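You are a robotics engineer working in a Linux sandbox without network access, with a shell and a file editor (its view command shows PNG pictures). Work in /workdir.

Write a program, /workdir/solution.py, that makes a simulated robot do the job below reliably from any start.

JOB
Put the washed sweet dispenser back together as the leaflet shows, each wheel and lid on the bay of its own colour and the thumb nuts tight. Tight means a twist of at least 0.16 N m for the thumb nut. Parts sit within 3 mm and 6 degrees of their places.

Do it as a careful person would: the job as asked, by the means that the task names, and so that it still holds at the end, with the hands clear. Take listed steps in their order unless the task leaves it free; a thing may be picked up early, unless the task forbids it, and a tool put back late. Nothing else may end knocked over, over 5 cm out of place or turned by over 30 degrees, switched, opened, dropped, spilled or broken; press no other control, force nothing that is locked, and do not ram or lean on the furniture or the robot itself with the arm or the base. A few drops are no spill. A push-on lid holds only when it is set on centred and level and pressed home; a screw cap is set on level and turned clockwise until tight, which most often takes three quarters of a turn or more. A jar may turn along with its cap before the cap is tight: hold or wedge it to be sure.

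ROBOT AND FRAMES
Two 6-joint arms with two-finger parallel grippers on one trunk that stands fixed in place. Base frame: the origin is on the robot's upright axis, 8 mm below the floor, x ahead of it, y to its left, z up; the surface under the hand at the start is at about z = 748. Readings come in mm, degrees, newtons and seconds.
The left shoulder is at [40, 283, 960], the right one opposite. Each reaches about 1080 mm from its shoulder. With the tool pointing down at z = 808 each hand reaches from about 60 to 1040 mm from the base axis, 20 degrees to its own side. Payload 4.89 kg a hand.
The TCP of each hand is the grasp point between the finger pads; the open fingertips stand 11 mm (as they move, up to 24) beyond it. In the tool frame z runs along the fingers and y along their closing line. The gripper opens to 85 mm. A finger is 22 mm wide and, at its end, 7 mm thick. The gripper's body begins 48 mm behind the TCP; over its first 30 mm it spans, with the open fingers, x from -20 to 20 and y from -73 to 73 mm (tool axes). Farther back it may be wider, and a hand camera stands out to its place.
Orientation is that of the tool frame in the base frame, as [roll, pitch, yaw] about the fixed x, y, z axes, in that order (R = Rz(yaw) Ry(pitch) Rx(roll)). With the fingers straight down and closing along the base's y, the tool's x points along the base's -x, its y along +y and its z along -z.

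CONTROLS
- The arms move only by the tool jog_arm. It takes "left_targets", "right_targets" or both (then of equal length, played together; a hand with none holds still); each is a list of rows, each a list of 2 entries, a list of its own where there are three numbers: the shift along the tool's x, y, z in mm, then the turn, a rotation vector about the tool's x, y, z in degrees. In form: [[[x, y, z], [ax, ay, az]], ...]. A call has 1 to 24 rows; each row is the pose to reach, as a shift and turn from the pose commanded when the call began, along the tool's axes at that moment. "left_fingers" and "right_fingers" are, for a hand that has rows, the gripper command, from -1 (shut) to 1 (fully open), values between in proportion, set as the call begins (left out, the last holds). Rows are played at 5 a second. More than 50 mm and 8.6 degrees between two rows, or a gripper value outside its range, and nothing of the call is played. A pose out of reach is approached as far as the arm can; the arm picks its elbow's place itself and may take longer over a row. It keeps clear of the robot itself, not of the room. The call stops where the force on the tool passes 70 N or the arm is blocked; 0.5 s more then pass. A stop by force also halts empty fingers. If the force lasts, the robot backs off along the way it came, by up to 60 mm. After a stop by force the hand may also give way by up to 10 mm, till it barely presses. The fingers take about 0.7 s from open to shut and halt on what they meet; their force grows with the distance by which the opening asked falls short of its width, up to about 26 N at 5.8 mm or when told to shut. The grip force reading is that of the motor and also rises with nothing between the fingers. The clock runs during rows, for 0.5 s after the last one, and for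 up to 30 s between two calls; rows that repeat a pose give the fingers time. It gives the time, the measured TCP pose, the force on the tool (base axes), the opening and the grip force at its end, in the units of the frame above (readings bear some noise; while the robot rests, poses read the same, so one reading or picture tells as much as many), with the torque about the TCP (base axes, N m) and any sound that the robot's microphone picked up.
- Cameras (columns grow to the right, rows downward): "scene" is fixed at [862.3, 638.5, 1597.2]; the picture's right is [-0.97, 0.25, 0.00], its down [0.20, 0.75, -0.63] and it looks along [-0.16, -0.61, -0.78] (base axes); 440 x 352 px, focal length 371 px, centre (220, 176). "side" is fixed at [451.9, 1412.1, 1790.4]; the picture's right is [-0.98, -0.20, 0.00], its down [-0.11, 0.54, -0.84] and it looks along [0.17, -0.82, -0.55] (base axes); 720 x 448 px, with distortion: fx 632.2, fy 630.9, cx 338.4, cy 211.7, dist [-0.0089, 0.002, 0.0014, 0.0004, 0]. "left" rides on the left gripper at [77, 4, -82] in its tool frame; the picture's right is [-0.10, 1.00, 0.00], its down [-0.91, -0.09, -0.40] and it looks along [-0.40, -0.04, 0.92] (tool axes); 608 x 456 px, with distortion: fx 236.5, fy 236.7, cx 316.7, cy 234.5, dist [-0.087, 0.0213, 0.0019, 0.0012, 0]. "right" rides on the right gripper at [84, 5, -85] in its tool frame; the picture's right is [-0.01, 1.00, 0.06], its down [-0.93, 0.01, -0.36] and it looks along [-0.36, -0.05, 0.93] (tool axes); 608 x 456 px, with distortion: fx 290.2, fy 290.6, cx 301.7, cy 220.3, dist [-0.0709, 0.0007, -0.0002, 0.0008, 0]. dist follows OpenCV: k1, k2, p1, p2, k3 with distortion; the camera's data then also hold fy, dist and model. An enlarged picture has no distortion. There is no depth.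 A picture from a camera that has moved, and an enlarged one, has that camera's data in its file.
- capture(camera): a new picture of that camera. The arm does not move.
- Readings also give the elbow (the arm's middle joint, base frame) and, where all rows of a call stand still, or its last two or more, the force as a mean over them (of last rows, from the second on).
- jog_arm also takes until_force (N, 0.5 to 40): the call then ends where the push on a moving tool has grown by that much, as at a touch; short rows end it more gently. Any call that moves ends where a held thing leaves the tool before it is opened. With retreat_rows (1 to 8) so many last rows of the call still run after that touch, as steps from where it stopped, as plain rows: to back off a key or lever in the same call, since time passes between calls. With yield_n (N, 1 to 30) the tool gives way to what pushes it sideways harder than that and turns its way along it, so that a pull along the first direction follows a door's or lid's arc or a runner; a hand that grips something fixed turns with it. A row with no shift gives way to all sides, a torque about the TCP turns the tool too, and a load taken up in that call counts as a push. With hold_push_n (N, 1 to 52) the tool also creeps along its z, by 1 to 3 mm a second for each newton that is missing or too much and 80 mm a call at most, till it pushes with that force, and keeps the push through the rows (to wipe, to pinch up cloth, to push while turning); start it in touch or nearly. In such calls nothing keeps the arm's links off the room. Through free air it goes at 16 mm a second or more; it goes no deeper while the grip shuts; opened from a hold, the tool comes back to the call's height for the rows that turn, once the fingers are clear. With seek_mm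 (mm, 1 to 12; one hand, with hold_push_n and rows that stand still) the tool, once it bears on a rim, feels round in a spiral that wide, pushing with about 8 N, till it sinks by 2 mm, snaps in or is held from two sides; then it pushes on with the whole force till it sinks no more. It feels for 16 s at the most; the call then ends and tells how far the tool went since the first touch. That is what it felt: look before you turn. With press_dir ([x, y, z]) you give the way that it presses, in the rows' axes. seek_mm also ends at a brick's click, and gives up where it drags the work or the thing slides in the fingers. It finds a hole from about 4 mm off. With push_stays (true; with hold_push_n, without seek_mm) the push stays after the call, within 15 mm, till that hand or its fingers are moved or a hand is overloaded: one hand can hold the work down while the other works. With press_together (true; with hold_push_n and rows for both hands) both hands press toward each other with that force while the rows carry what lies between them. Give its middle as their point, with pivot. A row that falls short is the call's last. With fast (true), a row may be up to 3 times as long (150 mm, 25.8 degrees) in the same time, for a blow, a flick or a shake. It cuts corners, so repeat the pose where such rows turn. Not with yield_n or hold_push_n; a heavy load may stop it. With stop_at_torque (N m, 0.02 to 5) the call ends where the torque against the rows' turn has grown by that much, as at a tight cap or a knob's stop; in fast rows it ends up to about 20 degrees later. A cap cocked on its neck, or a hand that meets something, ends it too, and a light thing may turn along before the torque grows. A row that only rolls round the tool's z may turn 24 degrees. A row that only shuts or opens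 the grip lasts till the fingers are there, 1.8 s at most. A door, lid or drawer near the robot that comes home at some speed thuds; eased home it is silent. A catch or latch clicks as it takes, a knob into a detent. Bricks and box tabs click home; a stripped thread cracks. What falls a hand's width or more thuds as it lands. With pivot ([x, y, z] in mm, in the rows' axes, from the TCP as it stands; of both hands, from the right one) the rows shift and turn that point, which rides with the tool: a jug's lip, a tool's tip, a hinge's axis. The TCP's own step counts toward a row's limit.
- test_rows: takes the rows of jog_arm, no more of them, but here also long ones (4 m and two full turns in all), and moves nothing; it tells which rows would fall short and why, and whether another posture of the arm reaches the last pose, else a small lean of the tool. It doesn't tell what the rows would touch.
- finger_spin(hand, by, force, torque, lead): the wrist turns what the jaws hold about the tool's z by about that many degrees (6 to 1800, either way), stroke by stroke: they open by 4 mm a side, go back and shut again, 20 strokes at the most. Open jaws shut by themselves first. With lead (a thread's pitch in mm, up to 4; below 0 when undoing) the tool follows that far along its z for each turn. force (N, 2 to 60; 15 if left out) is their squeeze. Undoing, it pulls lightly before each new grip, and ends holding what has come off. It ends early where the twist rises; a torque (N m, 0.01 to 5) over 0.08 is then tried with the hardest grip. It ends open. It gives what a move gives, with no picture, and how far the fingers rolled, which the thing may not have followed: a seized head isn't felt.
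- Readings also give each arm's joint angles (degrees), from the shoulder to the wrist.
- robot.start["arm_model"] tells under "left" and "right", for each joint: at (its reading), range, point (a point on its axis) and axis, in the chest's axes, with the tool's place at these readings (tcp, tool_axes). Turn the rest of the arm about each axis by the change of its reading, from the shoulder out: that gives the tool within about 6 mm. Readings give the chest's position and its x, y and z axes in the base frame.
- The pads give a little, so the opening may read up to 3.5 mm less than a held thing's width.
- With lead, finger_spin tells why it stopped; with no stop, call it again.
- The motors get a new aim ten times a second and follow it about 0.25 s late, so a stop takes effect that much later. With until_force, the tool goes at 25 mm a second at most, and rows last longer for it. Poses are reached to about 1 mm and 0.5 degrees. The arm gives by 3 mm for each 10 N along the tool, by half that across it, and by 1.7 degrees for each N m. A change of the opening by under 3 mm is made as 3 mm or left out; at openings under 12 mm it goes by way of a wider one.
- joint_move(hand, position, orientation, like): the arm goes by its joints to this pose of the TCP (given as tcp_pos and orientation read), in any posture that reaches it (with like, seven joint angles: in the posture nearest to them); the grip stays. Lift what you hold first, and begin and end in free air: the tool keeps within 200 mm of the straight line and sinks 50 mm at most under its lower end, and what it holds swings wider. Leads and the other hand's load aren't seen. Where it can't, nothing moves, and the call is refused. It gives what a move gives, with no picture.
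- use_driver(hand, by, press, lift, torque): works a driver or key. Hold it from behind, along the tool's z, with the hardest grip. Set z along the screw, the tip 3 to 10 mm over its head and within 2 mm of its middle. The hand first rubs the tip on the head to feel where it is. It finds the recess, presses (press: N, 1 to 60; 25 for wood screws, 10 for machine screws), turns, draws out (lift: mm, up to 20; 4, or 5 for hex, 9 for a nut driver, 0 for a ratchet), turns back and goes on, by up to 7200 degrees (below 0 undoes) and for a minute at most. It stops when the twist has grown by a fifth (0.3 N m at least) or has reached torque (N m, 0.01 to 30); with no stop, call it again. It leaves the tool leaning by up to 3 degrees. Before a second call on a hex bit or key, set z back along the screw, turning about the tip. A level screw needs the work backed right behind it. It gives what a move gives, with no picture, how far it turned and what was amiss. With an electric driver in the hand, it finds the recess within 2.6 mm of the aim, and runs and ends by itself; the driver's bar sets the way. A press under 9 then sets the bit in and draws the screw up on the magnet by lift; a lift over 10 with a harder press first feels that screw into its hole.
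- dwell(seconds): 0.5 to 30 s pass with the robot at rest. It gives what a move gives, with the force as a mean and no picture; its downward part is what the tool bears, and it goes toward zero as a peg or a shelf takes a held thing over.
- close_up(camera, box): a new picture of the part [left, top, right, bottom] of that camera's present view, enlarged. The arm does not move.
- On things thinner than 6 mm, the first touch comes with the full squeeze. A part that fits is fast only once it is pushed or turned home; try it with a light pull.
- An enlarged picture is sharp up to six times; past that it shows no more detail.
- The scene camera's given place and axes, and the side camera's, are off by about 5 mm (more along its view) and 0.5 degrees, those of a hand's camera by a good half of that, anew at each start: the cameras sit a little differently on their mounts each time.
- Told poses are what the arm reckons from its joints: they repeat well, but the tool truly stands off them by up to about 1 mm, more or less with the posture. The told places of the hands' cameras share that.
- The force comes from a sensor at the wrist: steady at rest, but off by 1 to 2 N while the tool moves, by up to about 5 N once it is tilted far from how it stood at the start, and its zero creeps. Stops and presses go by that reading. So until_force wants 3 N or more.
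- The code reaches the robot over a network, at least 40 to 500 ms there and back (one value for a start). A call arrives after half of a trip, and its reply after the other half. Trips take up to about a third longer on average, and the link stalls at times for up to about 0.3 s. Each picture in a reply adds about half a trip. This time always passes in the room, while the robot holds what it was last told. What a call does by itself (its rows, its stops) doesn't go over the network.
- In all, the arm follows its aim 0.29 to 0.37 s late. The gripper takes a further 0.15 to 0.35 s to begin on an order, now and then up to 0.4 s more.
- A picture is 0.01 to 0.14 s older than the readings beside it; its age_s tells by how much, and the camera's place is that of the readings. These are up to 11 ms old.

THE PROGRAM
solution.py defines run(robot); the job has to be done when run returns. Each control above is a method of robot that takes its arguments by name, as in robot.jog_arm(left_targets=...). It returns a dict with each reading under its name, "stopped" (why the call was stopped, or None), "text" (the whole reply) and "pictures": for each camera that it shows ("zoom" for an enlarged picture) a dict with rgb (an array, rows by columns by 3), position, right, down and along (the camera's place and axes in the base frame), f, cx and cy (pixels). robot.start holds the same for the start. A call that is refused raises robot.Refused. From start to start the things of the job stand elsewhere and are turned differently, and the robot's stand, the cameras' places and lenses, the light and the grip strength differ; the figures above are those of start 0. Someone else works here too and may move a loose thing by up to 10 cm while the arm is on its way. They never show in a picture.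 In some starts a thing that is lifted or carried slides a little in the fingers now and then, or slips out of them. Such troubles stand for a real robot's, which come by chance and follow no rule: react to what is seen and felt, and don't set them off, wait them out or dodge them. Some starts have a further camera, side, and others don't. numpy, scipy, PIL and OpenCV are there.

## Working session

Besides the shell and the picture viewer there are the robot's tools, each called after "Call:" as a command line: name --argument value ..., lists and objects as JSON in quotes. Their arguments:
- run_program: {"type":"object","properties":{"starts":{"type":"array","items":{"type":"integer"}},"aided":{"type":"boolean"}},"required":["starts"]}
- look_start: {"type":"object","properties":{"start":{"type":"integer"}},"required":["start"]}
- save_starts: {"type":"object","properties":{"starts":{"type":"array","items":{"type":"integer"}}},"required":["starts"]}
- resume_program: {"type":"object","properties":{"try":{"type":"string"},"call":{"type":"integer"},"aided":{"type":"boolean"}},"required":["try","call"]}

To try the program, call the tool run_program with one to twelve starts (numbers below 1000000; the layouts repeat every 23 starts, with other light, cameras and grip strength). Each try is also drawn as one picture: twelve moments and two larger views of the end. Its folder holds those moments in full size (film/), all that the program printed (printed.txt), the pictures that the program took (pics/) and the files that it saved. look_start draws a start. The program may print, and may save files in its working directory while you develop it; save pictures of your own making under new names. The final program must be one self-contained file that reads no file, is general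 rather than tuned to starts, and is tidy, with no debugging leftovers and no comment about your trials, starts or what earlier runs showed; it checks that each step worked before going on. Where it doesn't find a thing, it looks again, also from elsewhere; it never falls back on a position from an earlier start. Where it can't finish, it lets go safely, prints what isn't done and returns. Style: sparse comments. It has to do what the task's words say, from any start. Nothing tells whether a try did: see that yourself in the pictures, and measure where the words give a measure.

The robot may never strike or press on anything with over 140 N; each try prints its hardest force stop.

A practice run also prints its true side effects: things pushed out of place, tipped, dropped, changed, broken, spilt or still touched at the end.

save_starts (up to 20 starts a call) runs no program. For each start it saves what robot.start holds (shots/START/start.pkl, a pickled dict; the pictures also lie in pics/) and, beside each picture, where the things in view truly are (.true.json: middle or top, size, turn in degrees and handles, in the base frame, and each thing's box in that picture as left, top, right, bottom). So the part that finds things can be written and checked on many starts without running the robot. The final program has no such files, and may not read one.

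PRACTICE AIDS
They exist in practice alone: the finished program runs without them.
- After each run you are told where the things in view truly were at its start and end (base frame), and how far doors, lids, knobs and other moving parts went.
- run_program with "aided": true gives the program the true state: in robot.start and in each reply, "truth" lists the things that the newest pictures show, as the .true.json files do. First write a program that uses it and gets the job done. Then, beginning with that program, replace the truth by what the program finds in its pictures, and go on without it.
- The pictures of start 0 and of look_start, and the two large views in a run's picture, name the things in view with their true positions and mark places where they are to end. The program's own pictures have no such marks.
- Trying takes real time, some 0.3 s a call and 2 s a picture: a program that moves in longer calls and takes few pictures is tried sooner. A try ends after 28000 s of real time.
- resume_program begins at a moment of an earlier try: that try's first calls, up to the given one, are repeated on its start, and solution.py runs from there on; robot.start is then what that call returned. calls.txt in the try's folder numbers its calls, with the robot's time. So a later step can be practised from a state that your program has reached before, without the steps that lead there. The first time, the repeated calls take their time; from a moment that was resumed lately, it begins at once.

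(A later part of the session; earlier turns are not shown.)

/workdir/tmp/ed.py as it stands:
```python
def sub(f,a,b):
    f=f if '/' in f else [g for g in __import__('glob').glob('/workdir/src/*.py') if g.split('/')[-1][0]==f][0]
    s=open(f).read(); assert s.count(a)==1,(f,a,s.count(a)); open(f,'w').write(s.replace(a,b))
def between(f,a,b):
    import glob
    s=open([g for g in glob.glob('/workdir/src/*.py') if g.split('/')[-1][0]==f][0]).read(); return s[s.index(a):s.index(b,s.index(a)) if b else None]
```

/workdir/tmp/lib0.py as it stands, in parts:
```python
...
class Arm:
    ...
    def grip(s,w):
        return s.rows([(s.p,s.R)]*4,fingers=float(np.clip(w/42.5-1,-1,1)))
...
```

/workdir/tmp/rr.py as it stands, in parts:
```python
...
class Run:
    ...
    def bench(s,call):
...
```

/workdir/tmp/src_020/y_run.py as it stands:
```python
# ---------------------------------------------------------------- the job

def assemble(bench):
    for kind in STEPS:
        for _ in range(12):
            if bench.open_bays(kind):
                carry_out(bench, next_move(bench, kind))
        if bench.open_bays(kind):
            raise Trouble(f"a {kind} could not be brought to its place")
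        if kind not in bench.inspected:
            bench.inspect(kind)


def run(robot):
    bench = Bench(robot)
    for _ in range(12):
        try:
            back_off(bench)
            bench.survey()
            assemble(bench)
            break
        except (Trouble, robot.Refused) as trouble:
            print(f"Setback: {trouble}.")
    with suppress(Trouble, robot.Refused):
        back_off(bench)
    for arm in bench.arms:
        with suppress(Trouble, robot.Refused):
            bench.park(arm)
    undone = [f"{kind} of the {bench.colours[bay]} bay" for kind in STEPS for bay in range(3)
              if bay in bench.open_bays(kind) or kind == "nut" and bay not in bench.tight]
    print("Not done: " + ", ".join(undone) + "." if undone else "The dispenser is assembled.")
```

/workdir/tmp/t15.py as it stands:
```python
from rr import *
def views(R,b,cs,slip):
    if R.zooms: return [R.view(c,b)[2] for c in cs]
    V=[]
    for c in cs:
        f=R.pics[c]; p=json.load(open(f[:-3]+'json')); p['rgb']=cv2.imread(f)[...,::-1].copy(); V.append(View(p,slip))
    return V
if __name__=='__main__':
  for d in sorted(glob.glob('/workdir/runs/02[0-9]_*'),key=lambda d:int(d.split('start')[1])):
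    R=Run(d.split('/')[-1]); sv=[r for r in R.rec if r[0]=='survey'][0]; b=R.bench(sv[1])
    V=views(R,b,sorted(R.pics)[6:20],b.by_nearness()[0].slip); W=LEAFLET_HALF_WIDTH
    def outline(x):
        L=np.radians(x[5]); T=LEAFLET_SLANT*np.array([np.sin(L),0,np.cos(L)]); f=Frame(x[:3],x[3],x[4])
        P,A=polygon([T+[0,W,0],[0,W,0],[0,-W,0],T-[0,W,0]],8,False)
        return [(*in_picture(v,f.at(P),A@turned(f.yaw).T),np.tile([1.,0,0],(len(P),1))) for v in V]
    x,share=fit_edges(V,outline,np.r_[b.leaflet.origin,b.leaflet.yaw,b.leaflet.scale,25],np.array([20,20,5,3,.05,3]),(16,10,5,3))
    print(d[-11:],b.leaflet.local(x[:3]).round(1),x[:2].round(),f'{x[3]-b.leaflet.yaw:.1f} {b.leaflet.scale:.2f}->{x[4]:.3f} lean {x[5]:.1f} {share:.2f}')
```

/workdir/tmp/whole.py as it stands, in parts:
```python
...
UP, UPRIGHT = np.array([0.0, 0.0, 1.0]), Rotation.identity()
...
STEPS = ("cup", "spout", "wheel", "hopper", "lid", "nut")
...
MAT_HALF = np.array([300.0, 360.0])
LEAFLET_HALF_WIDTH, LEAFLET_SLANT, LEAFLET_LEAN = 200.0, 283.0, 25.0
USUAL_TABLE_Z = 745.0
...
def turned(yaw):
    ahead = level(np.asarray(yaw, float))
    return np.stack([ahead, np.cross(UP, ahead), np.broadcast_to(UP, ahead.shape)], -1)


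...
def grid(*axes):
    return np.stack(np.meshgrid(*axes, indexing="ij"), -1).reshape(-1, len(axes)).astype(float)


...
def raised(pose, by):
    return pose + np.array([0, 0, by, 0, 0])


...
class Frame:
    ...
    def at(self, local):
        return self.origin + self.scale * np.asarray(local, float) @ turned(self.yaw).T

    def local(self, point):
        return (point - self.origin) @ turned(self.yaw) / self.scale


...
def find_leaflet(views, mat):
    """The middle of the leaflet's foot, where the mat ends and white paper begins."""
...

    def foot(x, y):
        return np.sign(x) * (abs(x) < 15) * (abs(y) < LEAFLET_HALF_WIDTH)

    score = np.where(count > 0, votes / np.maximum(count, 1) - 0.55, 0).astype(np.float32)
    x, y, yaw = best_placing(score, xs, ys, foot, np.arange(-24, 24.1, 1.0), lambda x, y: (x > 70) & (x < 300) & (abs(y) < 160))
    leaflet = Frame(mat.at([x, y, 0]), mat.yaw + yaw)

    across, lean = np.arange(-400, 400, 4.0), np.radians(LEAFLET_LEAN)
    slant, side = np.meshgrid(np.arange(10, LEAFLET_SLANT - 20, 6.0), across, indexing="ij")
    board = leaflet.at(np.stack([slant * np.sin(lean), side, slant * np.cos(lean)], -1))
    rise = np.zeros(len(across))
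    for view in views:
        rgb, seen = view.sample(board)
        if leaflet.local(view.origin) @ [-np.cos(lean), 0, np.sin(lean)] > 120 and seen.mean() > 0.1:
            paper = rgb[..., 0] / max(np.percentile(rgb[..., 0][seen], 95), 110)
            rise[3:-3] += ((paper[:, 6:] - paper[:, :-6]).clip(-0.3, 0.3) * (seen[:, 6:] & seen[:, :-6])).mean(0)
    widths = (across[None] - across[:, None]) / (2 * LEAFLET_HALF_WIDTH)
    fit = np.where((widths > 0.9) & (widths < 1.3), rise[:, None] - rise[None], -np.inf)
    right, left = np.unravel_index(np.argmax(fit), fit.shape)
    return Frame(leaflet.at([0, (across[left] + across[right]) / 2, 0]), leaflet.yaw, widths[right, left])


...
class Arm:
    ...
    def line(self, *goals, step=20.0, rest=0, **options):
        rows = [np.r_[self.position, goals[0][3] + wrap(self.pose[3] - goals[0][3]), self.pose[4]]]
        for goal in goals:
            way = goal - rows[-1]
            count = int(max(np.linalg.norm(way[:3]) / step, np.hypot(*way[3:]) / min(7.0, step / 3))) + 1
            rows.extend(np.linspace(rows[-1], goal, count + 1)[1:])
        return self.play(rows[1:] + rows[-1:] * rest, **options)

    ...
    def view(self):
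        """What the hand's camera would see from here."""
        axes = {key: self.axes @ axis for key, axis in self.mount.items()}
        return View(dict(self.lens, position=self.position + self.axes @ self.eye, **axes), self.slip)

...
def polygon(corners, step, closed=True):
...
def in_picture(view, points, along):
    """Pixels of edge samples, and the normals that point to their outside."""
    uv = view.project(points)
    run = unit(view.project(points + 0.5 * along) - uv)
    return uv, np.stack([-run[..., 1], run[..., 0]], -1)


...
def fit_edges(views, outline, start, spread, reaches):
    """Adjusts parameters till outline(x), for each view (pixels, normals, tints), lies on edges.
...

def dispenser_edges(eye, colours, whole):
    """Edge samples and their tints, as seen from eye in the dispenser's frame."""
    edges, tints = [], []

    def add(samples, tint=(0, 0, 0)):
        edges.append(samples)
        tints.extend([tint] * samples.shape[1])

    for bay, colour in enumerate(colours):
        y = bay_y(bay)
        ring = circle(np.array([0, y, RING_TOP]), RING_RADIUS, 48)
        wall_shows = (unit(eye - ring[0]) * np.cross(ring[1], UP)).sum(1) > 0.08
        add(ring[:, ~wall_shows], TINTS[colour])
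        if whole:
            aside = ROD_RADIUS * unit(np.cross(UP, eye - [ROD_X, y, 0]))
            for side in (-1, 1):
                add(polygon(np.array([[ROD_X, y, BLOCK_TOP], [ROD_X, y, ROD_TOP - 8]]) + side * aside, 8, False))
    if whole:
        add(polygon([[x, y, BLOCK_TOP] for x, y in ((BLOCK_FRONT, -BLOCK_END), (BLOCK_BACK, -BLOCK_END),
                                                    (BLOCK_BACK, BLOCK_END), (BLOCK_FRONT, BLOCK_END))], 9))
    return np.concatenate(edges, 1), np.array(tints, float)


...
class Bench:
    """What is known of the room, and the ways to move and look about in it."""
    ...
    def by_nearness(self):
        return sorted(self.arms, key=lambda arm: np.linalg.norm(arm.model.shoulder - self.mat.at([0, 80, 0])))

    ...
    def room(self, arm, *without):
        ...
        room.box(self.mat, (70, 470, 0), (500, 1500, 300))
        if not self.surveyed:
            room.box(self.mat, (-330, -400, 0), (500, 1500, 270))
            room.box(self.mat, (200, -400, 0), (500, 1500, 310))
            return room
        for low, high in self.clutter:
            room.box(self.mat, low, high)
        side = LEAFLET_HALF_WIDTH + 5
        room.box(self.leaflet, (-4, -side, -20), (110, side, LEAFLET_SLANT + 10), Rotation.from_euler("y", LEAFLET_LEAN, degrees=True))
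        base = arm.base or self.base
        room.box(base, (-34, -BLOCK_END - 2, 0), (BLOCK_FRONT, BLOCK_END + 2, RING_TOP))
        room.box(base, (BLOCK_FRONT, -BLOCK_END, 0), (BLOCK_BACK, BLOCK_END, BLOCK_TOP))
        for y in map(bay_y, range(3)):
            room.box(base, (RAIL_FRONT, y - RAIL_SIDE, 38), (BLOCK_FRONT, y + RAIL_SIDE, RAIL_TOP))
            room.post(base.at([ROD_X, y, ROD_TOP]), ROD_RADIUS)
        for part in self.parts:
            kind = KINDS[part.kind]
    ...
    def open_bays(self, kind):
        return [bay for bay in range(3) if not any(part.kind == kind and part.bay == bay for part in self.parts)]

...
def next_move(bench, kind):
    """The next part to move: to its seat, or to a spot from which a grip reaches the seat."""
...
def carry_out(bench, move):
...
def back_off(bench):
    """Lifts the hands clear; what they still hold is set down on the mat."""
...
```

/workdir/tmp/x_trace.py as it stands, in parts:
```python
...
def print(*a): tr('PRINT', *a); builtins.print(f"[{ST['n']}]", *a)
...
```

```bash
cd /workdir && cat src/h_plan.py
```

```text
# ---------------------------------------------------------------- choosing grips

HEADINGS, TILTS = np.arange(0, 360, 10.0), np.arange(-36, 67, 6.0)
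SYMMETRY = {"spout": 360, "wheel": 120}  # the other parts may end turned any way
FLATS = {"spout": 180, "nut": 30}  # the pads meet flat faces at these headings
PICK_PLAY, RELEASE_PLAY = 16.0, 10.0  # the fingers open this much wider than the part
HOVER, LOW_HOVER, LEAD_IN = 100.0, 32.0, 20.0
DETOUR_COST = 25.0


@dataclass
class Move:
    cost: float
    arm: Arm = None
    part: Part = None
    grip: np.ndarray = None  # the tool's pose against the part's foot and yaw
    width: float = 0.0
    opening: float = 0.0
    hover: float = HOVER
    goal: Part = None  # without one, the part goes to any handy spot
    lie: Rotation = UPRIGHT


def cheapest(moves):
    return min(moves, key=lambda move: move.cost, default=Move(np.inf))


def pad_drop(tilt):
    """How far a pad's lowest corner lies under the middle of its square end."""
    return 11 * (np.cos(np.radians(tilt)) + abs(np.sin(np.radians(tilt))))


def grips_at(points, stances, width):
    grips = np.c_[points, stances]
    grips[:, :3] -= (fingertip(width) - 11) * tool_axes(grips)[..., 2]
    return grips


def plain_grips(kind, scale, stances):
    """Grips at these headings and tilts, with the end of the pads across the part's axis."""
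    kind = KINDS[kind]
    return grips_at((kind.pad_low * scale + pad_drop(np.array(stances)[:, 1:])) * UP, stances, kind.width * scale)


def on_part(part, grips):
    return np.concatenate([part.foot + grips[..., :3] @ turned(part.yaw).T, grips[..., 3:] + [part.yaw, 0]], -1)


def pinch_plate(grips, scale, lie=UPRIGHT):
    """Which grips across a spout would close on its plate."""
    edge = scale * lie.apply(grid([SPOUT_PLATE], [0], np.linspace(0, KINDS["spout"].height, 12)))
    x, _, z = np.moveaxis((edge - grips[:, None, :3]) @ tool_axes(grips), -1, 0)
    return ((abs(x) < 12.5) & (z < fingertip(KINDS["spout"].width) + 1.5)).any(1)


def seat_of(kind, bay, base):
    x, z, yaw = KINDS[kind].seat
    return Part(kind, base.at([x, bay_y(bay), z]), base.yaw + yaw, bay=bay)


def rise_over(place, scale):
    kind = KINDS[place.kind]
    if place.bay is None:
        return HOVER
    return max(kind.mouth * scale + LEAD_IN, HOVER) - kind.seat[1] * scale


def grip_costs(arm, room, place, every=10):
    """The cost of each plain grip (heading by tilt) on a part that stands at a place."""
    scale = arm.base.scale
    width = KINDS[place.kind].width * scale
    grips = plain_grips(place.kind, scale, grid(HEADINGS, TILTS))
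    tried = grips[:, 3] % every == 0
    if place.kind == "spout":
        tried &= (grips[:, 3] % 180 != 0) | ~pinch_plate(grips, scale)
    hand = arm.model.hand(width, width + (PICK_PLAY if place.bay is None else RELEASE_PLAY))
    cost = np.full(len(grips), np.inf)
    cost[tried] = pose_costs(arm.model, room, on_part(place, grips[tried]), hand, rise_over(place, scale))
    cost = cost.reshape(len(HEADINGS), -1) + (TILTS / 36) ** 2 + 2 * (TILTS < -20)
    if place.kind == "nut" and place.bay is not None:
        cost = np.max([np.roll(cost, turn, 0) for turn in range(7)], 0) + 20 * (TILTS != 0)
    return cost


def best_move(arm, part, picks, goal, puts, symmetry):
    apart = HEADINGS[None] - HEADINGS[:, None]
    first, last = (arm.model.winding(place.foot, place.yaw + HEADINGS) for place in (part, goal))
    swing = np.where(apart % symmetry == 0, abs(last[None] - first[:, None]) / 90, np.inf)
    cost = picks[:, None] + puts[None] + swing[..., None] * (1 + (TILTS / 45) ** 2)
    pick, put, tilt = np.unravel_index(np.argmin(cost), cost.shape)
    grip = plain_grips(part.kind, arm.base.scale, [(HEADINGS[pick], TILTS[tilt])])[0]
    width = KINDS[part.kind].width * arm.base.scale
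    return Move(cost[pick, put, tilt], arm, part, grip, width, width + PICK_PLAY, goal=replace(goal, yaw=goal.yaw + apart[pick, put]))


def free_spots(bench, part):
    """Places on the mat with room round them, the handiest first."""
    spots = bench.mat.at(grid(np.arange(-230, 200, 20.0), np.arange(-290, 291, 20.0), [0.0]))
    spots[:, 2] = bench.table
    room = bench.room(bench.arms[0], part)
    gaps = room.gaps(np.c_[spots + 12 * UP, np.full(len(spots), spread(part, bench.scale))][:, None])[:, 1:].min(1)
    reach = np.min([np.linalg.norm(spots - arm.model.shoulder, axis=1) for arm in bench.arms], 0)
    merit = np.where(gaps > 14, np.minimum(gaps, 45) - np.maximum(abs(reach - 600) - 120, 0) / 5, -np.inf)
    chosen = []
    while np.isfinite(merit.max()) and len(chosen) < 30:
        chosen.append(spots[np.argmax(merit)])
        merit[np.linalg.norm(spots - chosen[-1], axis=1) < 50] = -np.inf
    return chosen


def detour(bench, part, picks, puts):
    """The best move to a spot from which another grip takes the part on; its cost is that of both."""
    alike = (HEADINGS[None] - HEADINGS[:, None]) % SYMMETRY.get(part.kind, 10) == 0
    onward = {arm: np.where(alike[..., None], cost[None], np.inf).min(1) for arm, cost in puts.items()}
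    flats = np.where(HEADINGS % FLATS.get(part.kind, 10) == 0, 0, np.inf)[:, None]
    best = Move(np.inf)
    spots, rooms = free_spots(bench, part), {arm: bench.obstacles(arm, part, parked=True) for arm in puts}
    for tried, spot in enumerate(spots if np.isfinite(list(picks.values())).any() else ()):
        there = {arm: grip_costs(arm, rooms[arm], Part(part.kind, spot)) for arm in puts}
        for turn, yaw in enumerate(HEADINGS):
            costs = {arm: np.roll(cost, -turn, 0) for arm, cost in there.items()}
            second = min((costs[arm] + flats + onward[arm]).min() for arm in puts)
            first = cheapest(best_move(arm, part, picks[arm], Part(part.kind, spot, yaw), costs[arm], 360) for arm in picks)
            best = cheapest([best, replace(first, cost=first.cost + second)])
        if best.cost < 4 * tried:
            break
    return best


def fingertip_grips(part, scale):
    """Sets of grips that are good only for setting the part down elsewhere. Taken askew, it turns into the pads."""
    kind = KINDS[part.kind]
    bites = SPOUT_BITES if part.kind == "spout" else [(0.0, kind.bite, kind.width, 0)]
    stances = grid(np.arange(0, 360, 5.0), np.arange(-54, 55, 3.0), [-5, 0, 5])
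    axes = tool_axes(np.c_[np.zeros((len(stances), 3)), stances[:, :2]])
    for x, z, width, facing in bites:
        grips = np.c_[scale * np.array([x, 0, z]) - fingertip(width * scale) * axes[..., 2] - stances[:, 2:] * axes[..., 0], stances[:, :2]]
        askew = abs(wrap(grips[:, 3] - facing, FLATS.get(part.kind, 5)))
        tried = askew <= FLATS.get(part.kind, 0) / 6
        if part.kind == "spout" and not facing:
            tried &= ~pinch_plate(grips, scale)
        strain = (grips[:, 4] / 36) ** 2 + (askew / 10) ** 2 + abs(stances[:, 2]) / 2
        yield Move(strain[tried], None, part, grips[tried], width * scale, bites[-1][2] * scale + PICK_PLAY, LOW_HOVER)


def better_lie(part):
    """The next lie on a fallen part's way up, about a quarter turn away."""
    near = [lie for lie in LIES[part.kind] if abs(wrap(tip_of(lie) - tip_of(part.lie))) < 100]
    return min(near, key=lambda lie: round(tip_of(lie)) % 360)


def turning_grips(part, lie, scale, askew=0):
    """The set of grips with which a fallen part can be given a lie."""
    kind, across = KINDS[part.kind], part.lie.as_matrix()[1, 1] > 0.5
    x, z, width, _ = SPOUT_BITES[not across] if part.kind == "spout" else (0.0, kind.height / 2, kind.width, 0)
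    stances = grid([0, 180], np.arange(-48, 67, 6.0))
    after = stances[:, 1] + wrap(tip_of(lie) - tip_of(part.lie)) * np.where(stances[:, 0], 1, -1)
    points = np.tile(scale * np.array([x, 0, z]), (len(stances), 1))
    for rest, tilt in ((part.lie, stances[:, 1]), (lie, after)):
        up = rest.inv().apply(UP)
        heights = scale * creases(part.kind, 12.0)[0] @ up
        lowest = np.maximum(heights.min() + 3 + pad_drop(tilt), heights.max() - 28)
        points += np.maximum(lowest - points @ up, 0)[:, None] * up
    grips = grips_at(part.lie.apply(points), stances + [askew, 0], width * scale)
    tried = (after > -49) & (after < 63)
    if part.kind == "spout" and across:
        tried &= ~pinch_plate(grips, scale, part.lie)
    strain = (stances[:, 1] / 36) ** 2 + (after / 36) ** 2 + 5 * (after < -43) + (askew / 6) ** 2
    opening = min((width * scale + 0.5 * abs(askew)) / np.cos(np.radians(askew)) + PICK_PLAY, 85)
    return Move(strain[tried], None, part, grips[tried], width * scale, opening, 2 * LOW_HOVER, lie=lie)


def righting_grips(part, scale):
    """Sets of grips that tip a fallen part up or, at a price, only fetch it to a handier spot."""
    overturned = part.kind != "spout" and part.axes[2, 2] < -0.9
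    for turn in range(0, 360 if overturned else 1, 30):
        for askew in range(-24, 25, 12) if part.kind in ("cup", "spout", "hopper") and not overturned else [0]:
            for lie, price in ((better_lie(part), 0), (part.lie, DETOUR_COST)):
                grips = turning_grips(replace(part, yaw=part.yaw + turn), lie, scale, askew)
                yield replace(grips, cost=grips.cost + price)


def fetch(bench, part, without=None):
    """The best move that takes a part to a handy spot."""
    moves = []
    for arm in bench.arms:
        room = bench.obstacles(arm, part, without, parked=True)
        for grips in (righting_grips if part.fallen else fingertip_grips)(part, bench.scale):
            hand = arm.model.hand(grips.width, grips.opening)
            cost = pose_costs(arm.model, room, on_part(grips.part, grips.grip), hand, grips.hover) + grips.cost
            moves += [replace(grips, cost=cost[best], arm=arm, grip=grips.grip[best]) for best in np.argsort(cost)[:1]]
    return cheapest(moves)


def make_way(bench, parts):
    """A move that fetches a part from where no plain grip takes it, or clears away a neighbour of it."""
    move = cheapest(fetch(bench, part) for part in parts)
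    pairs = [(part, other) for part in parts for other in bench.parts if other.bay is None and other is not part]
    pairs.sort(key=lambda pair: np.linalg.norm(pair[0].foot - pair[1].foot) - 2 * KINDS[pair[1].kind].height)
    for part, other in pairs[:6]:
        if np.isinf(move.cost) and np.isfinite(fetch(bench, part, other).cost):
            move = fetch(bench, other)
    if np.isinf(move.cost):
        raise Impasse(f"no grip takes a {parts[0].kind} to its place")
    return move


def next_move(bench, kind):
    """The next part to move: to its seat, or to a spot from which a grip reaches the seat."""
    rooms = {arm: bench.obstacles(arm, parked=True) for arm in bench.arms}
    parts, bays = [part for part in bench.parts if part.kind == kind and part.bay is None], bench.open_bays(kind)
    if any(part.fallen for part in parts):
        return make_way(bench, [part for part in parts if part.fallen])
    picks = {part: {arm: grip_costs(arm, room, part, FLATS.get(kind, 10)) for arm, room in rooms.items()} for part in parts}
    puts = {bay: {arm: grip_costs(arm, room, seat_of(kind, bay, arm.base)) for arm, room in rooms.items()} for bay in bays}
    moves = {(part, bay): min((best_move(arm, part, picks[part][arm], seat_of(kind, bay, arm.base), puts[bay][arm], SYMMETRY.get(kind, 10))
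                               for arm in rooms), key=lambda move: move.cost + (move.arm is not bench.busy))
             for part in parts for bay in bays if part.colour in (None, bench.colours[bay])}
    if not moves:
        raise Impasse(f"a {kind} was not found")
    count = min(len(parts), len(bays))
    plans = [list(zip(some, order)) for some in combinations(parts, count) for order in permutations(bays, count)]
    plan = min(plans, key=lambda plan: sum(min(moves[pair].cost, 2 * DETOUR_COST) if pair in moves else 1e3 for pair in plan))
    for part, bay in sorted((pair for pair in plan if pair in moves), key=lambda pair: moves[pair].cost):
        best = moves[part, bay]
        if best.cost > DETOUR_COST:
            best = min(best, detour(bench, part, picks[part], puts[bay]), key=lambda move: move.cost + 8 * (move is not best))
        if np.isfinite(best.cost):
            return best
    return make_way(bench, parts)
```

```bash
cd /workdir && cat src/i_work.py src/j_nuts.py src/y_run.py
```

```text
# ---------------------------------------------------------------- handling the parts

DEPTH_PLAY = {"nut": 3.8, None: 6.0}  # a part that stops this near its goal's height is down
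OVERRUN = 5.0
RETRY_SHIFTS = ((0, 0), (0, 0), (-1.5, 0), (1.5, 0), (0, 1.5), (0, -1.5))


def check_grip(arm):
    if arm.grasp is None or arm.width < arm.held_width - 5:
        arm.grasp = None
        raise Trouble("a part has left the fingers")


def squared(part, line, scale):
    """The part once fingers that close along a line have turned its faces into their pads."""
    heading = heading_of(line @ part.axes)
    face = part.axes @ level(heading - wrap(heading, min(FLATS.get(part.kind, 1e-6), 90)))
    return part.moved(np.r_[0, 0, 0, unit(np.cross(face, line)) * np.degrees(np.arccos(min(face @ line, 1)))], scale)


def pick(bench, move):
    arm, part, scale = move.arm, move.part, bench.scale
    grip = on_part(part, move.grip)
    bench.travel(arm, raised(grip, move.hover), move.opening)
    bench.check_around(arm, part.foot)
    bench.parts = [known for known in bench.parts if not same(known, part)]
    over = outline_points(part, scale)[:, 2].max() + fingertip(move.width) + 12 - grip[2]
    if not arm.line(raised(grip, min(over, move.hover)), step=10, rest=2, until_force=6):
        raise Trouble(f"something is in the way of the {part.kind}")
    seen = settle_on(arm.zoom(part.middle(scale), 85), part, scale, 9.0, [-8, -4, 0, 4, 8] if part.fallen else None)
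    turn = wrap(seen.yaw - part.yaw, looks_alike(part))
    if proven(seen) < 0.52 or abs(turn) > 16:
        raise Trouble(f"the {part.kind} is not where it was")
    part = replace(seen, yaw=part.yaw + turn)
    grip = on_part(part, move.grip)
    if not arm.line(np.r_[grip[:2], arm.position[2], grip[3:]], grip, step=10, rest=2, until_force=6):
        raise Trouble(f"the fingers met something by the {part.kind}")
    for _ in range(3):
        arm.fingers(0)
        if abs(arm.width - move.width) < 3:
            break
        arm.fingers(move.opening)
    else:
        raise Trouble(f"the fingers did not close on the {part.kind}")
    arm.hold(squared(part, arm.axes[:, 1], scale))
    across = outline_points(arm.grasp, scale)[:, 1]
    arm.grasp.foot[1] -= (across.min() + across.max()) / 2
    arm.line(raised(grip, 10), raised(grip, move.hover), step=15)
    check_grip(arm)


def look_in_hand(arm):
    check_grip(arm)
    part, scale = arm.held(), arm.base.scale
    seen = find_in_hand(arm.zoom(part.middle(scale), 70), part, scale, arm.axes)
    if proven(seen) > 0.5:
        arm.hold(seen)


def placing_pose(arm, foot, heading, lie=UPRIGHT):
    """The tool's pose that brings the held part's foot to a point."""
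    up = arm.grasp.axes @ lie.inv().apply(UP)
    pose = np.r_[0, 0, 0, heading, np.degrees(np.arctan2(up[0], -up[2]))]
    pose[:3] = foot - tool_axes(pose) @ arm.grasp.foot
    return pose


def sink(arm, *way):
    """Goes down the way till the held part bears, and makes room for what pushes it aside."""
    calm, bottom = arm.force, way[-1][2]
    arm.line(*way, step=10, until_force=7)
    for _ in range(4):
        depth = arm.position[2] - bottom
        if depth < OVERRUN + 1.5 or arm.grasp is None:
            break
        here = arm.pose + np.r_[0.2 * (arm.force - calm)[:2], 0, 0, 0]
        arm.line(here, raised(here, -depth), step=10, until_force=9)
        if arm.position[2] - bottom > depth - 1:
            break
    check_grip(arm)


def lower(bench, arm, goal, heading):
    """Sets the held part down by touch, till it stops at the goal's height."""
    scale, kind = bench.scale, KINDS[goal.kind]
    ahead, left, _ = np.c_[turned(arm.base.yaw).T, np.zeros((3, 2))]
    rise, fitted = rise_over(goal, scale), goal.kind if goal.bay is not None else None
    bench.travel(arm, raised(placing_pose(arm, goal.foot, heading, goal.lie), rise))
    for forward, aside in RETRY_SHIFTS:
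        look_in_hand(arm)
        pose = placing_pose(arm, goal.foot, heading, goal.lie) + forward * ahead + aside * left
        above, way = raised(pose, rise), []
        if fitted == "spout":  # its plate has to pass the block's edge before the rail takes it
            mouth = (kind.mouth - kind.seat[1]) * scale
            above, way = above - 1.8 * ahead, [raised(pose, mouth - 3) - 1.8 * ahead, raised(pose, mouth - 10)]
        if fitted == "nut":
            pose = raised(pose, THREAD_RUN)
        arm.settle(above)
        sink(arm, *way, raised(pose, -OVERRUN))
        short = arm.position[2] - pose[2]
        if 0.8 - OVERRUN < short < DEPTH_PLAY.get(fitted, 2.8) and (fitted != "nut" or catch_thread(bench, arm)):
            return
        arm.line(raised(arm.pose, above[2] - arm.position[2]), step=10, rest=1, until_force=20)
    raise Trouble(f"the {goal.kind} did not go into its place")


def laid(arm, goal, axes):
    """The goal with the held part's colour, and with its yaw at these axes of the tool."""
    yaw = heading_of(axes @ arm.grasp.axes @ goal.lie.inv().apply([1, 0, 0]))
    return replace(goal, yaw=yaw, colour=arm.grasp.colour)


def let_go(bench, arm, goal):
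    bench.parts.append(laid(arm, goal, arm.axes))
    arm.grasp = None
    arm.fingers(arm.held_width + RELEASE_PLAY)
    arm.rise()


def set_aside(bench, arm, lie):
    """Sets the held part on a handy spot of the mat, turned so that a fallen one can be tipped further."""
    look_in_hand(arm)
    kind, scale, room = arm.grasp.kind, bench.scale, bench.obstacles(arm)
    room.floor -= 4  # the part may have slid in the fingers
    hand, here = arm.model.hand(arm.width, arm.width + PICK_PLAY), arm.model.unwound(arm.pose)
    model = Part(kind, np.zeros(3), lie=lie)
    models = [laid(arm, model, tool_axes(placing_pose(arm, model.foot, heading, lie))) for heading in HEADINGS]
    options = []
    for rank, spot in enumerate(free_spots(bench, model)):
        goals = [resting(model, spot, scale) for model in models]
        poses = np.array([arm.model.unwound(placing_pose(arm, goal.foot, heading, lie)) for goal, heading in zip(goals, HEADINGS)])
        cost = pose_costs(arm.model, room, poses, hand, HOVER) + pose_gap(poses, here) / 200 + rank / 2
        if model.fallen:
            onward = turning_grips(model, better_lie(model), scale)
            poses = np.concatenate([on_part(goal, onward.grip) for goal in goals])
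            cost += pose_costs(arm.model, room, poses, hand, onward.hover).reshape(len(goals), -1).min(1, initial=DETOUR_COST)
        options.append((cost.min(), rank, goals[np.argmin(cost)], HEADINGS[np.argmin(cost)]))
        if rank > 3 + min(options)[0]:
            break
    for cost, _, goal, heading in sorted(options)[:4]:
        check_grip(arm)
        if np.isfinite(cost):
            with suppress(Trouble):
                lower(bench, arm, goal, heading)
                return let_go(bench, arm, goal)
    raise Trouble("there is no room to set a part down")


def carry_out(bench, move):
    arm, goal = move.arm, move.goal
    bench.take_turn(arm)
    pick(bench, move)
    if goal is None:
        set_aside(bench, arm, move.lie)
        if move.part.fallen:
            spot = bench.parts[-1].middle(bench.scale)
            bench.parts[-1:] = bench.examine(arm, spot, [move.part.kind]) or bench.parts[-1:]
        return
    lower(bench, arm, goal, goal.yaw + move.grip[3])
    if goal.kind == "nut" and goal.bay is not None and tighten(bench, arm, goal):
        bench.tight.add(goal.bay)
    let_go(bench, arm, goal)


def back_off(bench):
    """Lifts the hands clear; what they still hold is set down on the mat."""
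    for arm in bench.arms:
        arm.rise()
        if arm.grasp:
            up = UP @ arm.held().axes
            set_aside(bench, arm, max(LIES[arm.grasp.kind], key=lambda lie: lie.apply(up)[2]))


# ---------------------------------------------------------------- the thumb nuts

THREAD_PITCH, THREAD_RUN, TIGHT_TORQUE = 1.25, 8.3, 0.23


def free_stroke(bench, arm, foot):
    """How far the hand can turn the nut clockwise, in whole flats."""
    poses = np.array([placing_pose(arm, foot, arm.pose[3] - turn) for turn in range(10, 121, 10)])
    hand = arm.model.hand(arm.held_width, arm.held_width + RELEASE_PLAY)
    free = np.isfinite(pose_costs(arm.model, bench.obstacles(arm), poses, hand, least=3))
    return 30 * max(np.argmin(np.r_[free, False]) // 3, 1)


def stroke(arm, foot, heading, turns):
    return [raised(placing_pose(arm, foot, heading - turn), -THREAD_PITCH * turn / 360) for turn in turns]


def catch_thread(bench, arm):
    """Turns the nut under a light push; true if a pull then fails to lift it. The hand ends at its first heading."""
    grasp, foot, heading = arm.grasp, arm.held().foot, arm.pose[3]
    rows = stroke(arm, foot, heading, np.r_[0, 0, 0, 0:free_stroke(bench, arm, foot) + 1:6])
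    arm.play(rows, hold_push_n=8, press_dir=(-UP @ arm.axes).round(4).tolist(), yield_n=2, stop_at_torque=0.2)
    low = arm.pose
    arm.line(raised(low, 10), step=2, rest=1, until_force=5)
    check_grip(arm)
    caught = arm.position[2] - low[2] < 2.5
    rows = stroke(arm, arm.held().foot, heading, np.r_[wrap(heading - arm.pose[3]):0:-7.5, 0, 0])
    if caught:
        arm.fingers(arm.held_width + RELEASE_PLAY)
    arm.play(rows)
    arm.grasp = grasp
    return caught


def tighten(bench, arm, seat):
    """Runs the nut down; true if it takes the torque and sits on the lid."""
    grasp, tight = arm.grasp, False
    for _ in range(5 if abs(arm.pose[4]) < 3 else 0):
        arm.read(arm.robot.finger_spin(hand=arm.side, by=1440, force=15, torque=TIGHT_TORQUE, lead=THREAD_PITCH))
        arm.grasp = grasp
        if arm.stopped:
            tight = "rose to the torque" in arm.stopped
            break
    tight = tight or tighten_by_strokes(bench, arm, seat)
    arm.grasp = grasp
    return tight and arm.held().foot[2] - seat.foot[2] < THREAD_RUN / 2


def tighten_by_strokes(bench, arm, seat):
    """The same for a leaning hand, which has to swing round the rod."""
    foot, heading = arm.held().foot, arm.pose[3]
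    rows = stroke(arm, foot, heading, np.arange(0, free_stroke(bench, arm, foot) + 1, 1.5))
    feed = rows[0][2] - rows[-1][2]
    for sunk in np.arange(0, 1.6 * THREAD_RUN, feed):
        way = [raised(row, -min(sunk, max(foot[2] - seat.foot[2], 0))) for row in rows]
        arm.fingers(0)
        arm.play(way[5::5] + way[-1:], stop_at_torque=0.12)
        at = int(np.clip(round(wrap(heading - arm.pose[3]) / 1.5), 0, len(way) - 1))
        twists = [arm.torque[2]]
        while (len(twists) > 1 or arm.stopped) and at + 2 < len(way):
            at += 2
            arm.play(way[at - 1:at + 1] + way[at:at + 1])
            twists.append(arm.torque[2])
            if min(twists[-2:]) > TIGHT_TORQUE or len(twists) > 6 and np.mean(twists[-4:]) > 0.8 * TIGHT_TORQUE:
                return True
        arm.fingers(arm.held_width + RELEASE_PLAY)
        arm.play(way[at::-5] + way[:1] * 2)
    return False


# ---------------------------------------------------------------- the job

PATIENCE = 6  # setbacks without progress; an impasse counts as three


def assemble(bench):
    for kind in STEPS:
        for _ in range(12):
            if bench.open_bays(kind):
                carry_out(bench, next_move(bench, kind))
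        if bench.open_bays(kind):
            raise Trouble(f"a {kind} could not be brought to its place")


def run(robot):
    bench, setbacks = Bench(robot), []
    while not setbacks or setbacks.count(setbacks[-1]) < PATIENCE:
        try:
            back_off(bench)
            bench.survey()
            assemble(bench)
            break
        except (Trouble, robot.Refused) as trouble:
            print(f"Setback: {trouble}.")
            setbacks += [sum(part.bay is not None for part in bench.parts)] * (3 if isinstance(trouble, Impasse) else 1)
    with suppress(Trouble, robot.Refused):
        back_off(bench)
    for arm in bench.arms if bench.mat else ():
        with suppress(Trouble, robot.Refused):
            if arm.grasp:
                arm.line(raised(arm.pose, bench.table - arm.position[2]), step=10, until_force=6)
                let_go(bench, arm, arm.held())
            bench.park(arm)
    undone = [f"{kind} of the {bench.colours[bay]} bay" for kind in STEPS for bay in range(3)
              if bay in bench.open_bays(kind) or kind == "nut" and bay not in bench.tight]
    print("Not done: " + ", ".join(undone) + "." if undone else "The dispenser is assembled.")
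```

```bash
cd /workdir/tmp && cat rr.py && cat t_plan.py && time python3 t15.py
```

```text
# offline access to a recorded run
from fake import *
import re,os
class Run:
    def __init__(s,name):
        s.dir=f'/workdir/runs/{name}'; s.n=int(name.split('start')[1]); s.rec=pickle.load(open(s.dir+'/rec.pkl','rb'))
        calls=[int(l.split()[0]) for l in open(s.dir+'/calls.txt') if 'close_up' in l]
        pics=sorted(glob.glob(s.dir+'/pics/*_zoom.png'),key=lambda f:int(os.path.basename(f).split('_')[0]))
        s.pics=dict(zip(calls[-len(pics):],pics))
        st=[r[2] for r in s.rec if r[0]=='start']; s.start=st[0] if st else pickle.load(open(f'/workdir/shots/{s.n}/start.pkl','rb'))
        s.zooms={r[1]:r[2:] for r in s.rec if r[0]=='zoom'}
        s.w=[(int(m[1]),m[2],float(m[3])) for l in open(s.dir+'/trace.txt') if (m:=re.match(r'\[(\d+) \d+s\] +jog_arm (\w).* w ([\d.]+)',l))]
    def bench(s,call):
        S=[r for r in s.rec if r[0] in('move','survey') and r[1]<=call] or [r for r in s.rec if r[0]=='survey'][:1]; S=S[-1][2]
        r=Fake.__new__(Fake); r.start=s.start; r.r={k:v for k,v in s.start.items() if k!='pictures'}; r.t=r.calls=0
        b=Bench.__new__(Bench); b.robot,b.rng=r,np.random.default_rng(0); b.arms=[Arm(r,x) for x in('right','left')]
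        b.parts=[Part(**p) for p in S['parts']]; b.clutter,b.colours,b.surveyed,b.busy,b.room_views=S['clutter'],S['colours'],True,None,[]
        b.base,b.mat,b.leaflet=(Frame(*S[k]) for k in('base','mat','leaflet')); b.__dict__.update(S.get('more',{}))
        for a in b.arms:
            a.slip,base,pose,w=S['arms'][a.side]; a.base=Frame(*base); s.put(a,pose,w)
        return b
    def put(s,a,pose,w):
        r=a.robot.r; r[a.side+'_tcp_pos']=pose[:3]; r[a.side+'_orientation']=Rotation.from_matrix(tool_axes(pose)).as_euler('xyz',degrees=True); r[a.side+'_width']=w; a.read(r)
    def view(s,call,b=None):
        b=b or s.bench(call); f=s.pics[call]; p=json.load(open(f[:-3]+'json')); p['rgb']=cv2.imread(f)[...,::-1].copy()
        if call in s.zooms: side,pose,w=s.zooms[call][:3]; a=b.arms[side[0]=='l']
        else:
            _,side,w=[x for x in s.w if x[0]<call][-1]; a=b.arms[side=='l']
            K=('right','down','along'); ax=np.stack([p[k] for k in K],1)@np.stack([a.mount[k] for k in K],1).T
            pose=np.r_[p['position']-ax@a.eye,heading_of(ax[:,1])+90,np.degrees(np.arctan2(ax[2,0],-ax[2,2]))]
        s.put(a,pose,w); a.robot.close_up=lambda camera,box: dict(pictures=dict(zoom=p)); b.busy=a
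        return b,a,a.zoom(a.position,50)
def show(v,parts,scale,im=None,col=(255,0,255)):
    im=bright(v.rgb,.7).copy() if im is None else im
    for p in parts:
        e=part_edges(p,v.origin,scale,3.0)[0]@p.axes.T; draw(v,v.project(p.foot+e),col,im)
        cv2.putText(im,f'{p.kind[0]}{p.score:.2f}',tuple(v.project(p.foot).astype(int).tolist()),0,.45,(0,0,255),1)
    return im
from fake import *
import whole
cal=pickle.load(open('tmp/cal.pkl','rb')); rooms=pickle.load(open('tmp/rooms2.pkl','rb')); D=pickle.load(open('tmp/det.pkl','rb'))
def setup(s):
    r=Fake(s); b=Bench(r); b.locate(); b.leaflet=find_leaflet([View(p) for c,p in r.start['pictures'].items() if c!='side'],b.mat); T=truth(s); tz=np.mean([p.foot[2] for p in T]); hs=np.mean([p.score for p in T if p.kind=='hopper'])/90
    if s in rooms:
        b.base,b.mat,b.leaflet=[Frame(*f) for f in rooms[s]]; L=runlog(s); side,sv=L['survey']; V=[View(p,cal[s,side][1],h) for p,h in sv]
        T=[t for t in T if t.kind!='nut']+[p for p in distinct([Part(*f[1:]) for f in D[s]],b.scale) if p.kind=='nut'][:3]
        b.clutter=find_clutter(V,b.mat,T)
    else:
        o=r.start['pictures']['scene']['position']; d=b.base.origin+15*UP-o
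        b.base=Frame(o+d*(tz+15-o[2])/d[2]-15*UP,b.base.yaw,hs); b.clutter=[((-300,370,0),(-30,1500,70)),((-30,400,0),(300,1500,70))]
        b.mat.origin[2]=b.leaflet.origin[2]=tz
    for p in T: p.foot[2]=b.table
    for a in b.arms: a.base=b.base
    b.parts=T; b.surveyed=True
    for k in ('wheel','lid'):
        for p,c in zip([p for p in T if p.kind==k],COLOURS):
            m=[f[4] for f in D.get(s,[]) if f[1]==k and np.linalg.norm(f[2]-p.foot)<5]; p.colour=m[0] if m else c
    return r,b
def stub():
    whole.settle_on=lambda v,p,*a: replace(p,score=1); whole.look_in_hand=lambda a: None; Bench.check_around=lambda *a: None; Arm.zoom=lambda *a: None
    whole.sink=lambda arm,*way: arm.line(raised(way[-1],5)); whole.catch_thread=lambda *a: True; whole.tighten=lambda *a: True
if __name__=='__main__':
  stub()
  for s in map(int,sys.argv[1:] or range(20)):
    r,b=setup(s); t=time.time(); out=[]
    for k in STEPS:
        for n in range(9):
            bays=b.open_bays(k)
            if not bays or not any(p.kind==k and p.bay is None for p in b.parts): break
            try: m=next_move(b,k)
            except Trouble as e: out.append('FAIL-'+k); break
            out.append(f"{m.part.kind[0]}{'!'+str(m.grip[3]) if m.goal is None else '*' if m.goal.bay is None else m.goal.bay}{m.arm.side[0].upper()}{m.grip[4]:.0f}:{m.cost:.0f}")
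            r.hold=m.width; t0=time.time()
            try: carry_out(b,m)
            except Trouble as e: out.append('FAIL:'+str(e)); back_off(b)
            if time.time()-t0>4: out.append(f'({time.time()-t0:.0f}s)')
    print(s,round(time.time()-t),' '.join(out),flush=True)
/020_start0 [-4.6  0.5  4.5] [1070.  -73.] 0.0 0.94->0.974 lean 29.8 0.41
/020_start1 [-3.  -7.   4.6] [ 648. -442.] -0.1 1.09->1.080 lean 30.0 0.43
/024_start1 [-3.7 -7.2  4.8] [ 647. -442.] -0.1 1.08->1.080 lean 30.0 0.38
/021_start2 [-3.6 -1.3  5.2] [ 694. -344.] 0.6 1.00->1.034 lean 30.2 0.32
/024_start2 [-3.6  5.5  5.4] [ 693. -344.] 0.7 1.03->1.034 lean 30.1 0.28
/020_start3 [-4.2 -4.7  4.7] [ 871. -589.] -0.4 1.03->1.016 lean 28.8 0.28
/021_start3 [-2.3  1.2  6.2] [ 871. -588.] -0.4 1.02->1.015 lean 30.8 0.26
/024_start4 [-3.5 -3.1  5.2] [1028. -154.] 0.1 1.07->1.093 lean 29.9 0.31
/020_start4 [-5.5  4.4  5. ] [1028. -153.] 0.1 1.10->1.094 lean 30.1 0.38
/024_start5 [-1.  -6.5  4.7] [ 801. -279.] 0.3 1.17->1.091 lean 30.2 0.34
/020_start5 [-4.7  5.4  5.1] [ 801. -279.] 0.2 1.11->1.091 lean 29.6 0.36
/020_start7 [-1.8 -1.7  5. ] [ 856. -568.] -0.4 1.10->1.124 lean 30.0 0.30
021_start10 [-3.4  1.6  5. ] [ 742. -240.] 0.1 1.03->1.015 lean 30.2 0.31
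020_start13 [-6.2 -2.8  5.2] [ 742. -381.] 0.3 1.05->1.070 lean 30.4 0.35
020_start14 [-5.1  3.4  4.7] [1045.  -34.] 0.9 1.08->1.098 lean 29.9 0.42
real	0m6.583s
user	0m6.665s
sys	0m0.100s
```

```bash
cd /workdir/tmp && cat > e9.py <<'EOF'
from ed import *
sub('a',"LEAFLET_HALF_WIDTH, LEAFLET_SLANT, LEAFLET_LEAN = 200.0, 283.0, 25.0","LEAFLET_HALF_WIDTH, LEAFLET_SLANT, LEAFLET_LEAN = 200.0, 283.0, Rotation.from_euler(\"y\", 30, degrees=True)")
sub('b',"""    across, lean = np.arange(-400, 400, 4.0), np.radians(LEAFLET_LEAN)
    slant, side = np.meshgrid(np.arange(10, LEAFLET_SLANT - 20, 6.0), across, indexing="ij")
    board = leaflet.at(np.stack([slant * np.sin(lean), side, slant * np.cos(lean)], -1))
""","""    across = np.arange(-400, 400, 4.0)
    board = leaflet.at(LEAFLET_LEAN.apply(grid(np.arange(10, LEAFLET_SLANT - 20, 6.0), across, [-5])[:, ::-1])).reshape(-1, len(across), 3)
""")
sub('b',"leaflet.local(view.origin) @ [-np.cos(lean), 0, np.sin(lean)] > 120","leaflet.local(view.origin) @ LEAFLET_LEAN.apply([-1, 0, 0]) > 120")
sub('b',"""    return Frame(leaflet.at([0, (across[left] + across[right]) / 2, 0]), leaflet.yaw, widths[right, left])
""","""    return fit_leaflet(views, Frame(leaflet.at([0, (across[left] + across[right]) / 2, 0]), leaflet.yaw, widths[right, left]))
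""")
sub('e',"def dispenser_edges(",'''def fit_leaflet(views, leaflet):
    top, side = LEAFLET_LEAN.apply([LEAFLET_SLANT * UP, [0, LEAFLET_HALF_WIDTH, 0]])
    points, along = polygon([top + side, side, -side, top - side], 8, False)
    white = np.tile([1.0, 0, 0], (len(points), 1))

    def outline(x):
        frame = Frame(x[:3], x[3], x[4])
        return [(*in_picture(view, frame.at(points), along @ turned(frame.yaw).T), white) for view in views]

    x, share = fit_edges(views, outline, np.r_[leaflet.origin, leaflet.yaw, leaflet.scale], np.array([20, 20, 5, 3, 0.05]), (16, 10, 5, 3))
    return Frame(x[:3], x[3], x[4]) if share > 0.15 else leaflet


def dispenser_edges(''')
sub('g','Rotation.from_euler("y", LEAFLET_LEAN, degrees=True))','LEAFLET_LEAN)')
EOF
python3 e9.py && cat fake.py && cat > t16.py <<'EOF'
from t15 import *
for d in sorted(glob.glob('/workdir/runs/02[0-9]_*'),key=lambda d:int(d.split('start')[1])):
    R=Run(d.split('/')[-1]); sv=[r for r in R.rec if r[0]=='survey'][0]; b=R.bench(sv[1])
    V=views(R,b,sorted(R.pics)[6:20],b.by_nearness()[0].slip)
    l=find_leaflet(V,b.mat); print(d[-11:],l.origin.round(),round(l.origin[2]-b.table,1),round(l.yaw,1),round(l.scale,3))
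EOF
python3 t16.py
```

```text
# kinematic stand-in for the robot: checks planning and call limits offline
from src import *
class Fake:
    class Refused(Exception): pass
    def __init__(s,start):
        s.start=pickle.load(open(f'/workdir/shots/{start}/start.pkl','rb')); s.r={k:v for k,v in s.start.items() if k!='pictures'}; s.t=0; s.calls=0
    def jog_arm(s,**kw):
        for side in ('left','right'):
            rows=kw.get(side+'_targets')
            if rows is None: continue
            assert len(rows)<=24
            p=np.array(s.r[side+'_tcp_pos']); R=Rotation.from_euler('xyz',s.r[side+'_orientation'],degrees=True)
            last=(np.zeros(3),Rotation.identity())
            for sh,rv in rows:
                q=Rotation.from_rotvec(rv,degrees=True)
                assert np.linalg.norm(sh-last[0])<=50 and np.degrees((last[1].inv()*q).magnitude())<=8.6,(sh,rv,last)
                last=(np.array(sh),q)
            s.r[side+'_tcp_pos']=p+R.apply(last[0]); s.r[side+'_orientation']=(R*last[1]).as_euler('xyz',degrees=True)
            if side+'_fingers' in kw: s.r[side+'_width']=(kw[side+'_fingers']+1)*42.5 or getattr(s,'hold',0)
            s.t+=len(rows)/5+0.8; s.calls+=1
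        return dict(s.r)
    def capture(s,camera): return s.start
    def close_up(s,camera,box):
        return dict(pictures=dict(zoom=dict(s.start['pictures'][camera])))
/020_start0 [1070.  -73.  752.] 4.3 341.5 0.975
/020_start1 [ 648. -442.  748.] 5.0 263.9 1.08
/024_start1 [ 647. -442.  749.] 5.1 263.9 1.08
/021_start2 [ 694. -344.  746.] 5.2 292.8 1.034
/024_start2 [ 693. -344.  746.] 5.6 292.8 1.034
/020_start3 [ 872. -589.  739.] 4.9 322.5 1.015
/021_start3 [ 871. -588.  741.] 6.1 322.6 1.016
/024_start4 [1028. -154.  753.] 5.6 307.5 1.094
/020_start4 [1028. -153.  753.] 5.5 307.5 1.094
/024_start5 [ 801. -279.  740.] 5.4 292.2 1.091
/020_start5 [ 801. -279.  740.] 5.7 292.2 1.091
/020_start7 [ 856. -568.  739.] 5.5 325.0 1.124
021_start10 [ 742. -240.  746.] 5.1 274.6 1.015
020_start13 [ 742. -382.  747.] 5.4 284.0 1.07
020_start14 [1045.  -34.  751.] 5.1 358.0 1.099
```

```bash
cd /workdir/tmp && cat > t17.py <<'EOF'
from t15 import *
import t_plan
EOF
cat > t17.py <<'EOF'
import os,sys
from t15 import *
import whole
def stub():
    whole.settle_on=lambda v,p,*a: replace(p,score=1); whole.look_in_hand=lambda a: None; Bench.check_around=lambda *a: None; Arm.zoom=lambda *a: None
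    whole.sink=lambda arm,*way: arm.line(raised(way[-1],5)); whole.catch_thread=lambda *a: True; whole.tighten=lambda *a: True
R=Run(sys.argv[1]); sv=[r for r in R.rec if r[0]=='survey'][0]; b=R.bench(sv[1])
V=views(R,b,sorted(R.pics)[6:20],b.by_nearness()[0].slip); b=R.bench(sv[1]); b.leaflet=find_leaflet(V,b.mat); r=b.robot; b.tight=set()
stub(); out=[]; t=time.time()
for k in STEPS:
    for n in range(9):
        if not b.open_bays(k): break
        try: m=next_move(b,k)
        except Trouble as e: out.append('FAIL-'+k); break
        out.append(f"{m.part.kind[0]}{'!'+str(m.grip[3]) if m.goal is None else '*' if m.goal.bay is None else m.goal.bay}{m.arm.side[0].upper()}{m.grip[4]:.0f}:{m.cost:.0f}")
        r.hold=m.width; t0=time.time()
        try: carry_out(b,m)
        except Trouble as e: out.append('FAIL:'+str(e)); back_off(b)
print(sys.argv[1],round(time.time()-t),' '.join(out),flush=True)
EOF
nproc; for r in 020_start5 024_start5 020_start14 020_start1 020_start0; do python3 t17.py $r & done; wait
```

```text
2
020_start5 93 c2R-6:1 c0R-6:1 FAIL-cup s1R-12:7 s0R-12:9 s*L-12:9 s2L-12:8 w2R30:8 w1R30:9 w0R30:15 h1R0:1 h2R-18:1 h0L36:3 l0L-6:3 l2L-6:3 l1L-6:3 n0R0:6 n2L0:6 n*L-12:11 n1L0:6
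024_start5 95 c1R-6:1 c2R-6:1 FAIL-cup s2R-12:7 s0R-12:9 s*L-12:9 s1R-12:10 w2R30:8 w1R30:9 w0R30:15 h2R0:1 h1R-18:1 h0L30:4 l1L-12:2 l2L-12:2 l0L6:3 n0R0:5 n2L0:7 n*L-18:10 n1R0:5
020_start1 96 c1L-6:1 c2L-6:1 c0R-6:1 s0R-12:6 s2R-12:6 s!85.0R12:2 s1R-12:6 w2L54:10 w*R6:15 w0L54:11 w*R24:16 w1L54:11 h1R6:1 h0R6:1 h2R30:4 l2R6:2 l1R6:2 l0R-6:2 n0R0:6 n1R0:6 n2R0:6
020_start14 104 c1L-6:1 c0L-6:1 c2L-18:2 s2L-12:7 s0L-12:6 s!345.0L-24:9 s1L-12:7 w2R60:14 w1R54:13 w0R54:15 h2R12:1 h0L-12:1 h1R18:3 l2R6:2 l0L-6:2 l1L24:3 n2R0:6 n0L0:6 n1L-12:26
020_start0 111 c2L-6:1 c0L-6:1 c1L-6:1 s1L-12:6 s2L-12:7 s!350.0R6:7 s0R-12:7 w1R54:13 w2L54:16 w0R54:21 h2R-12:1 h1L24:2 h0L36:3 l1R-6:2 l2R6:2 l0R-18:3 n2R0:6 n1R-18:26 n0L-18:26
```

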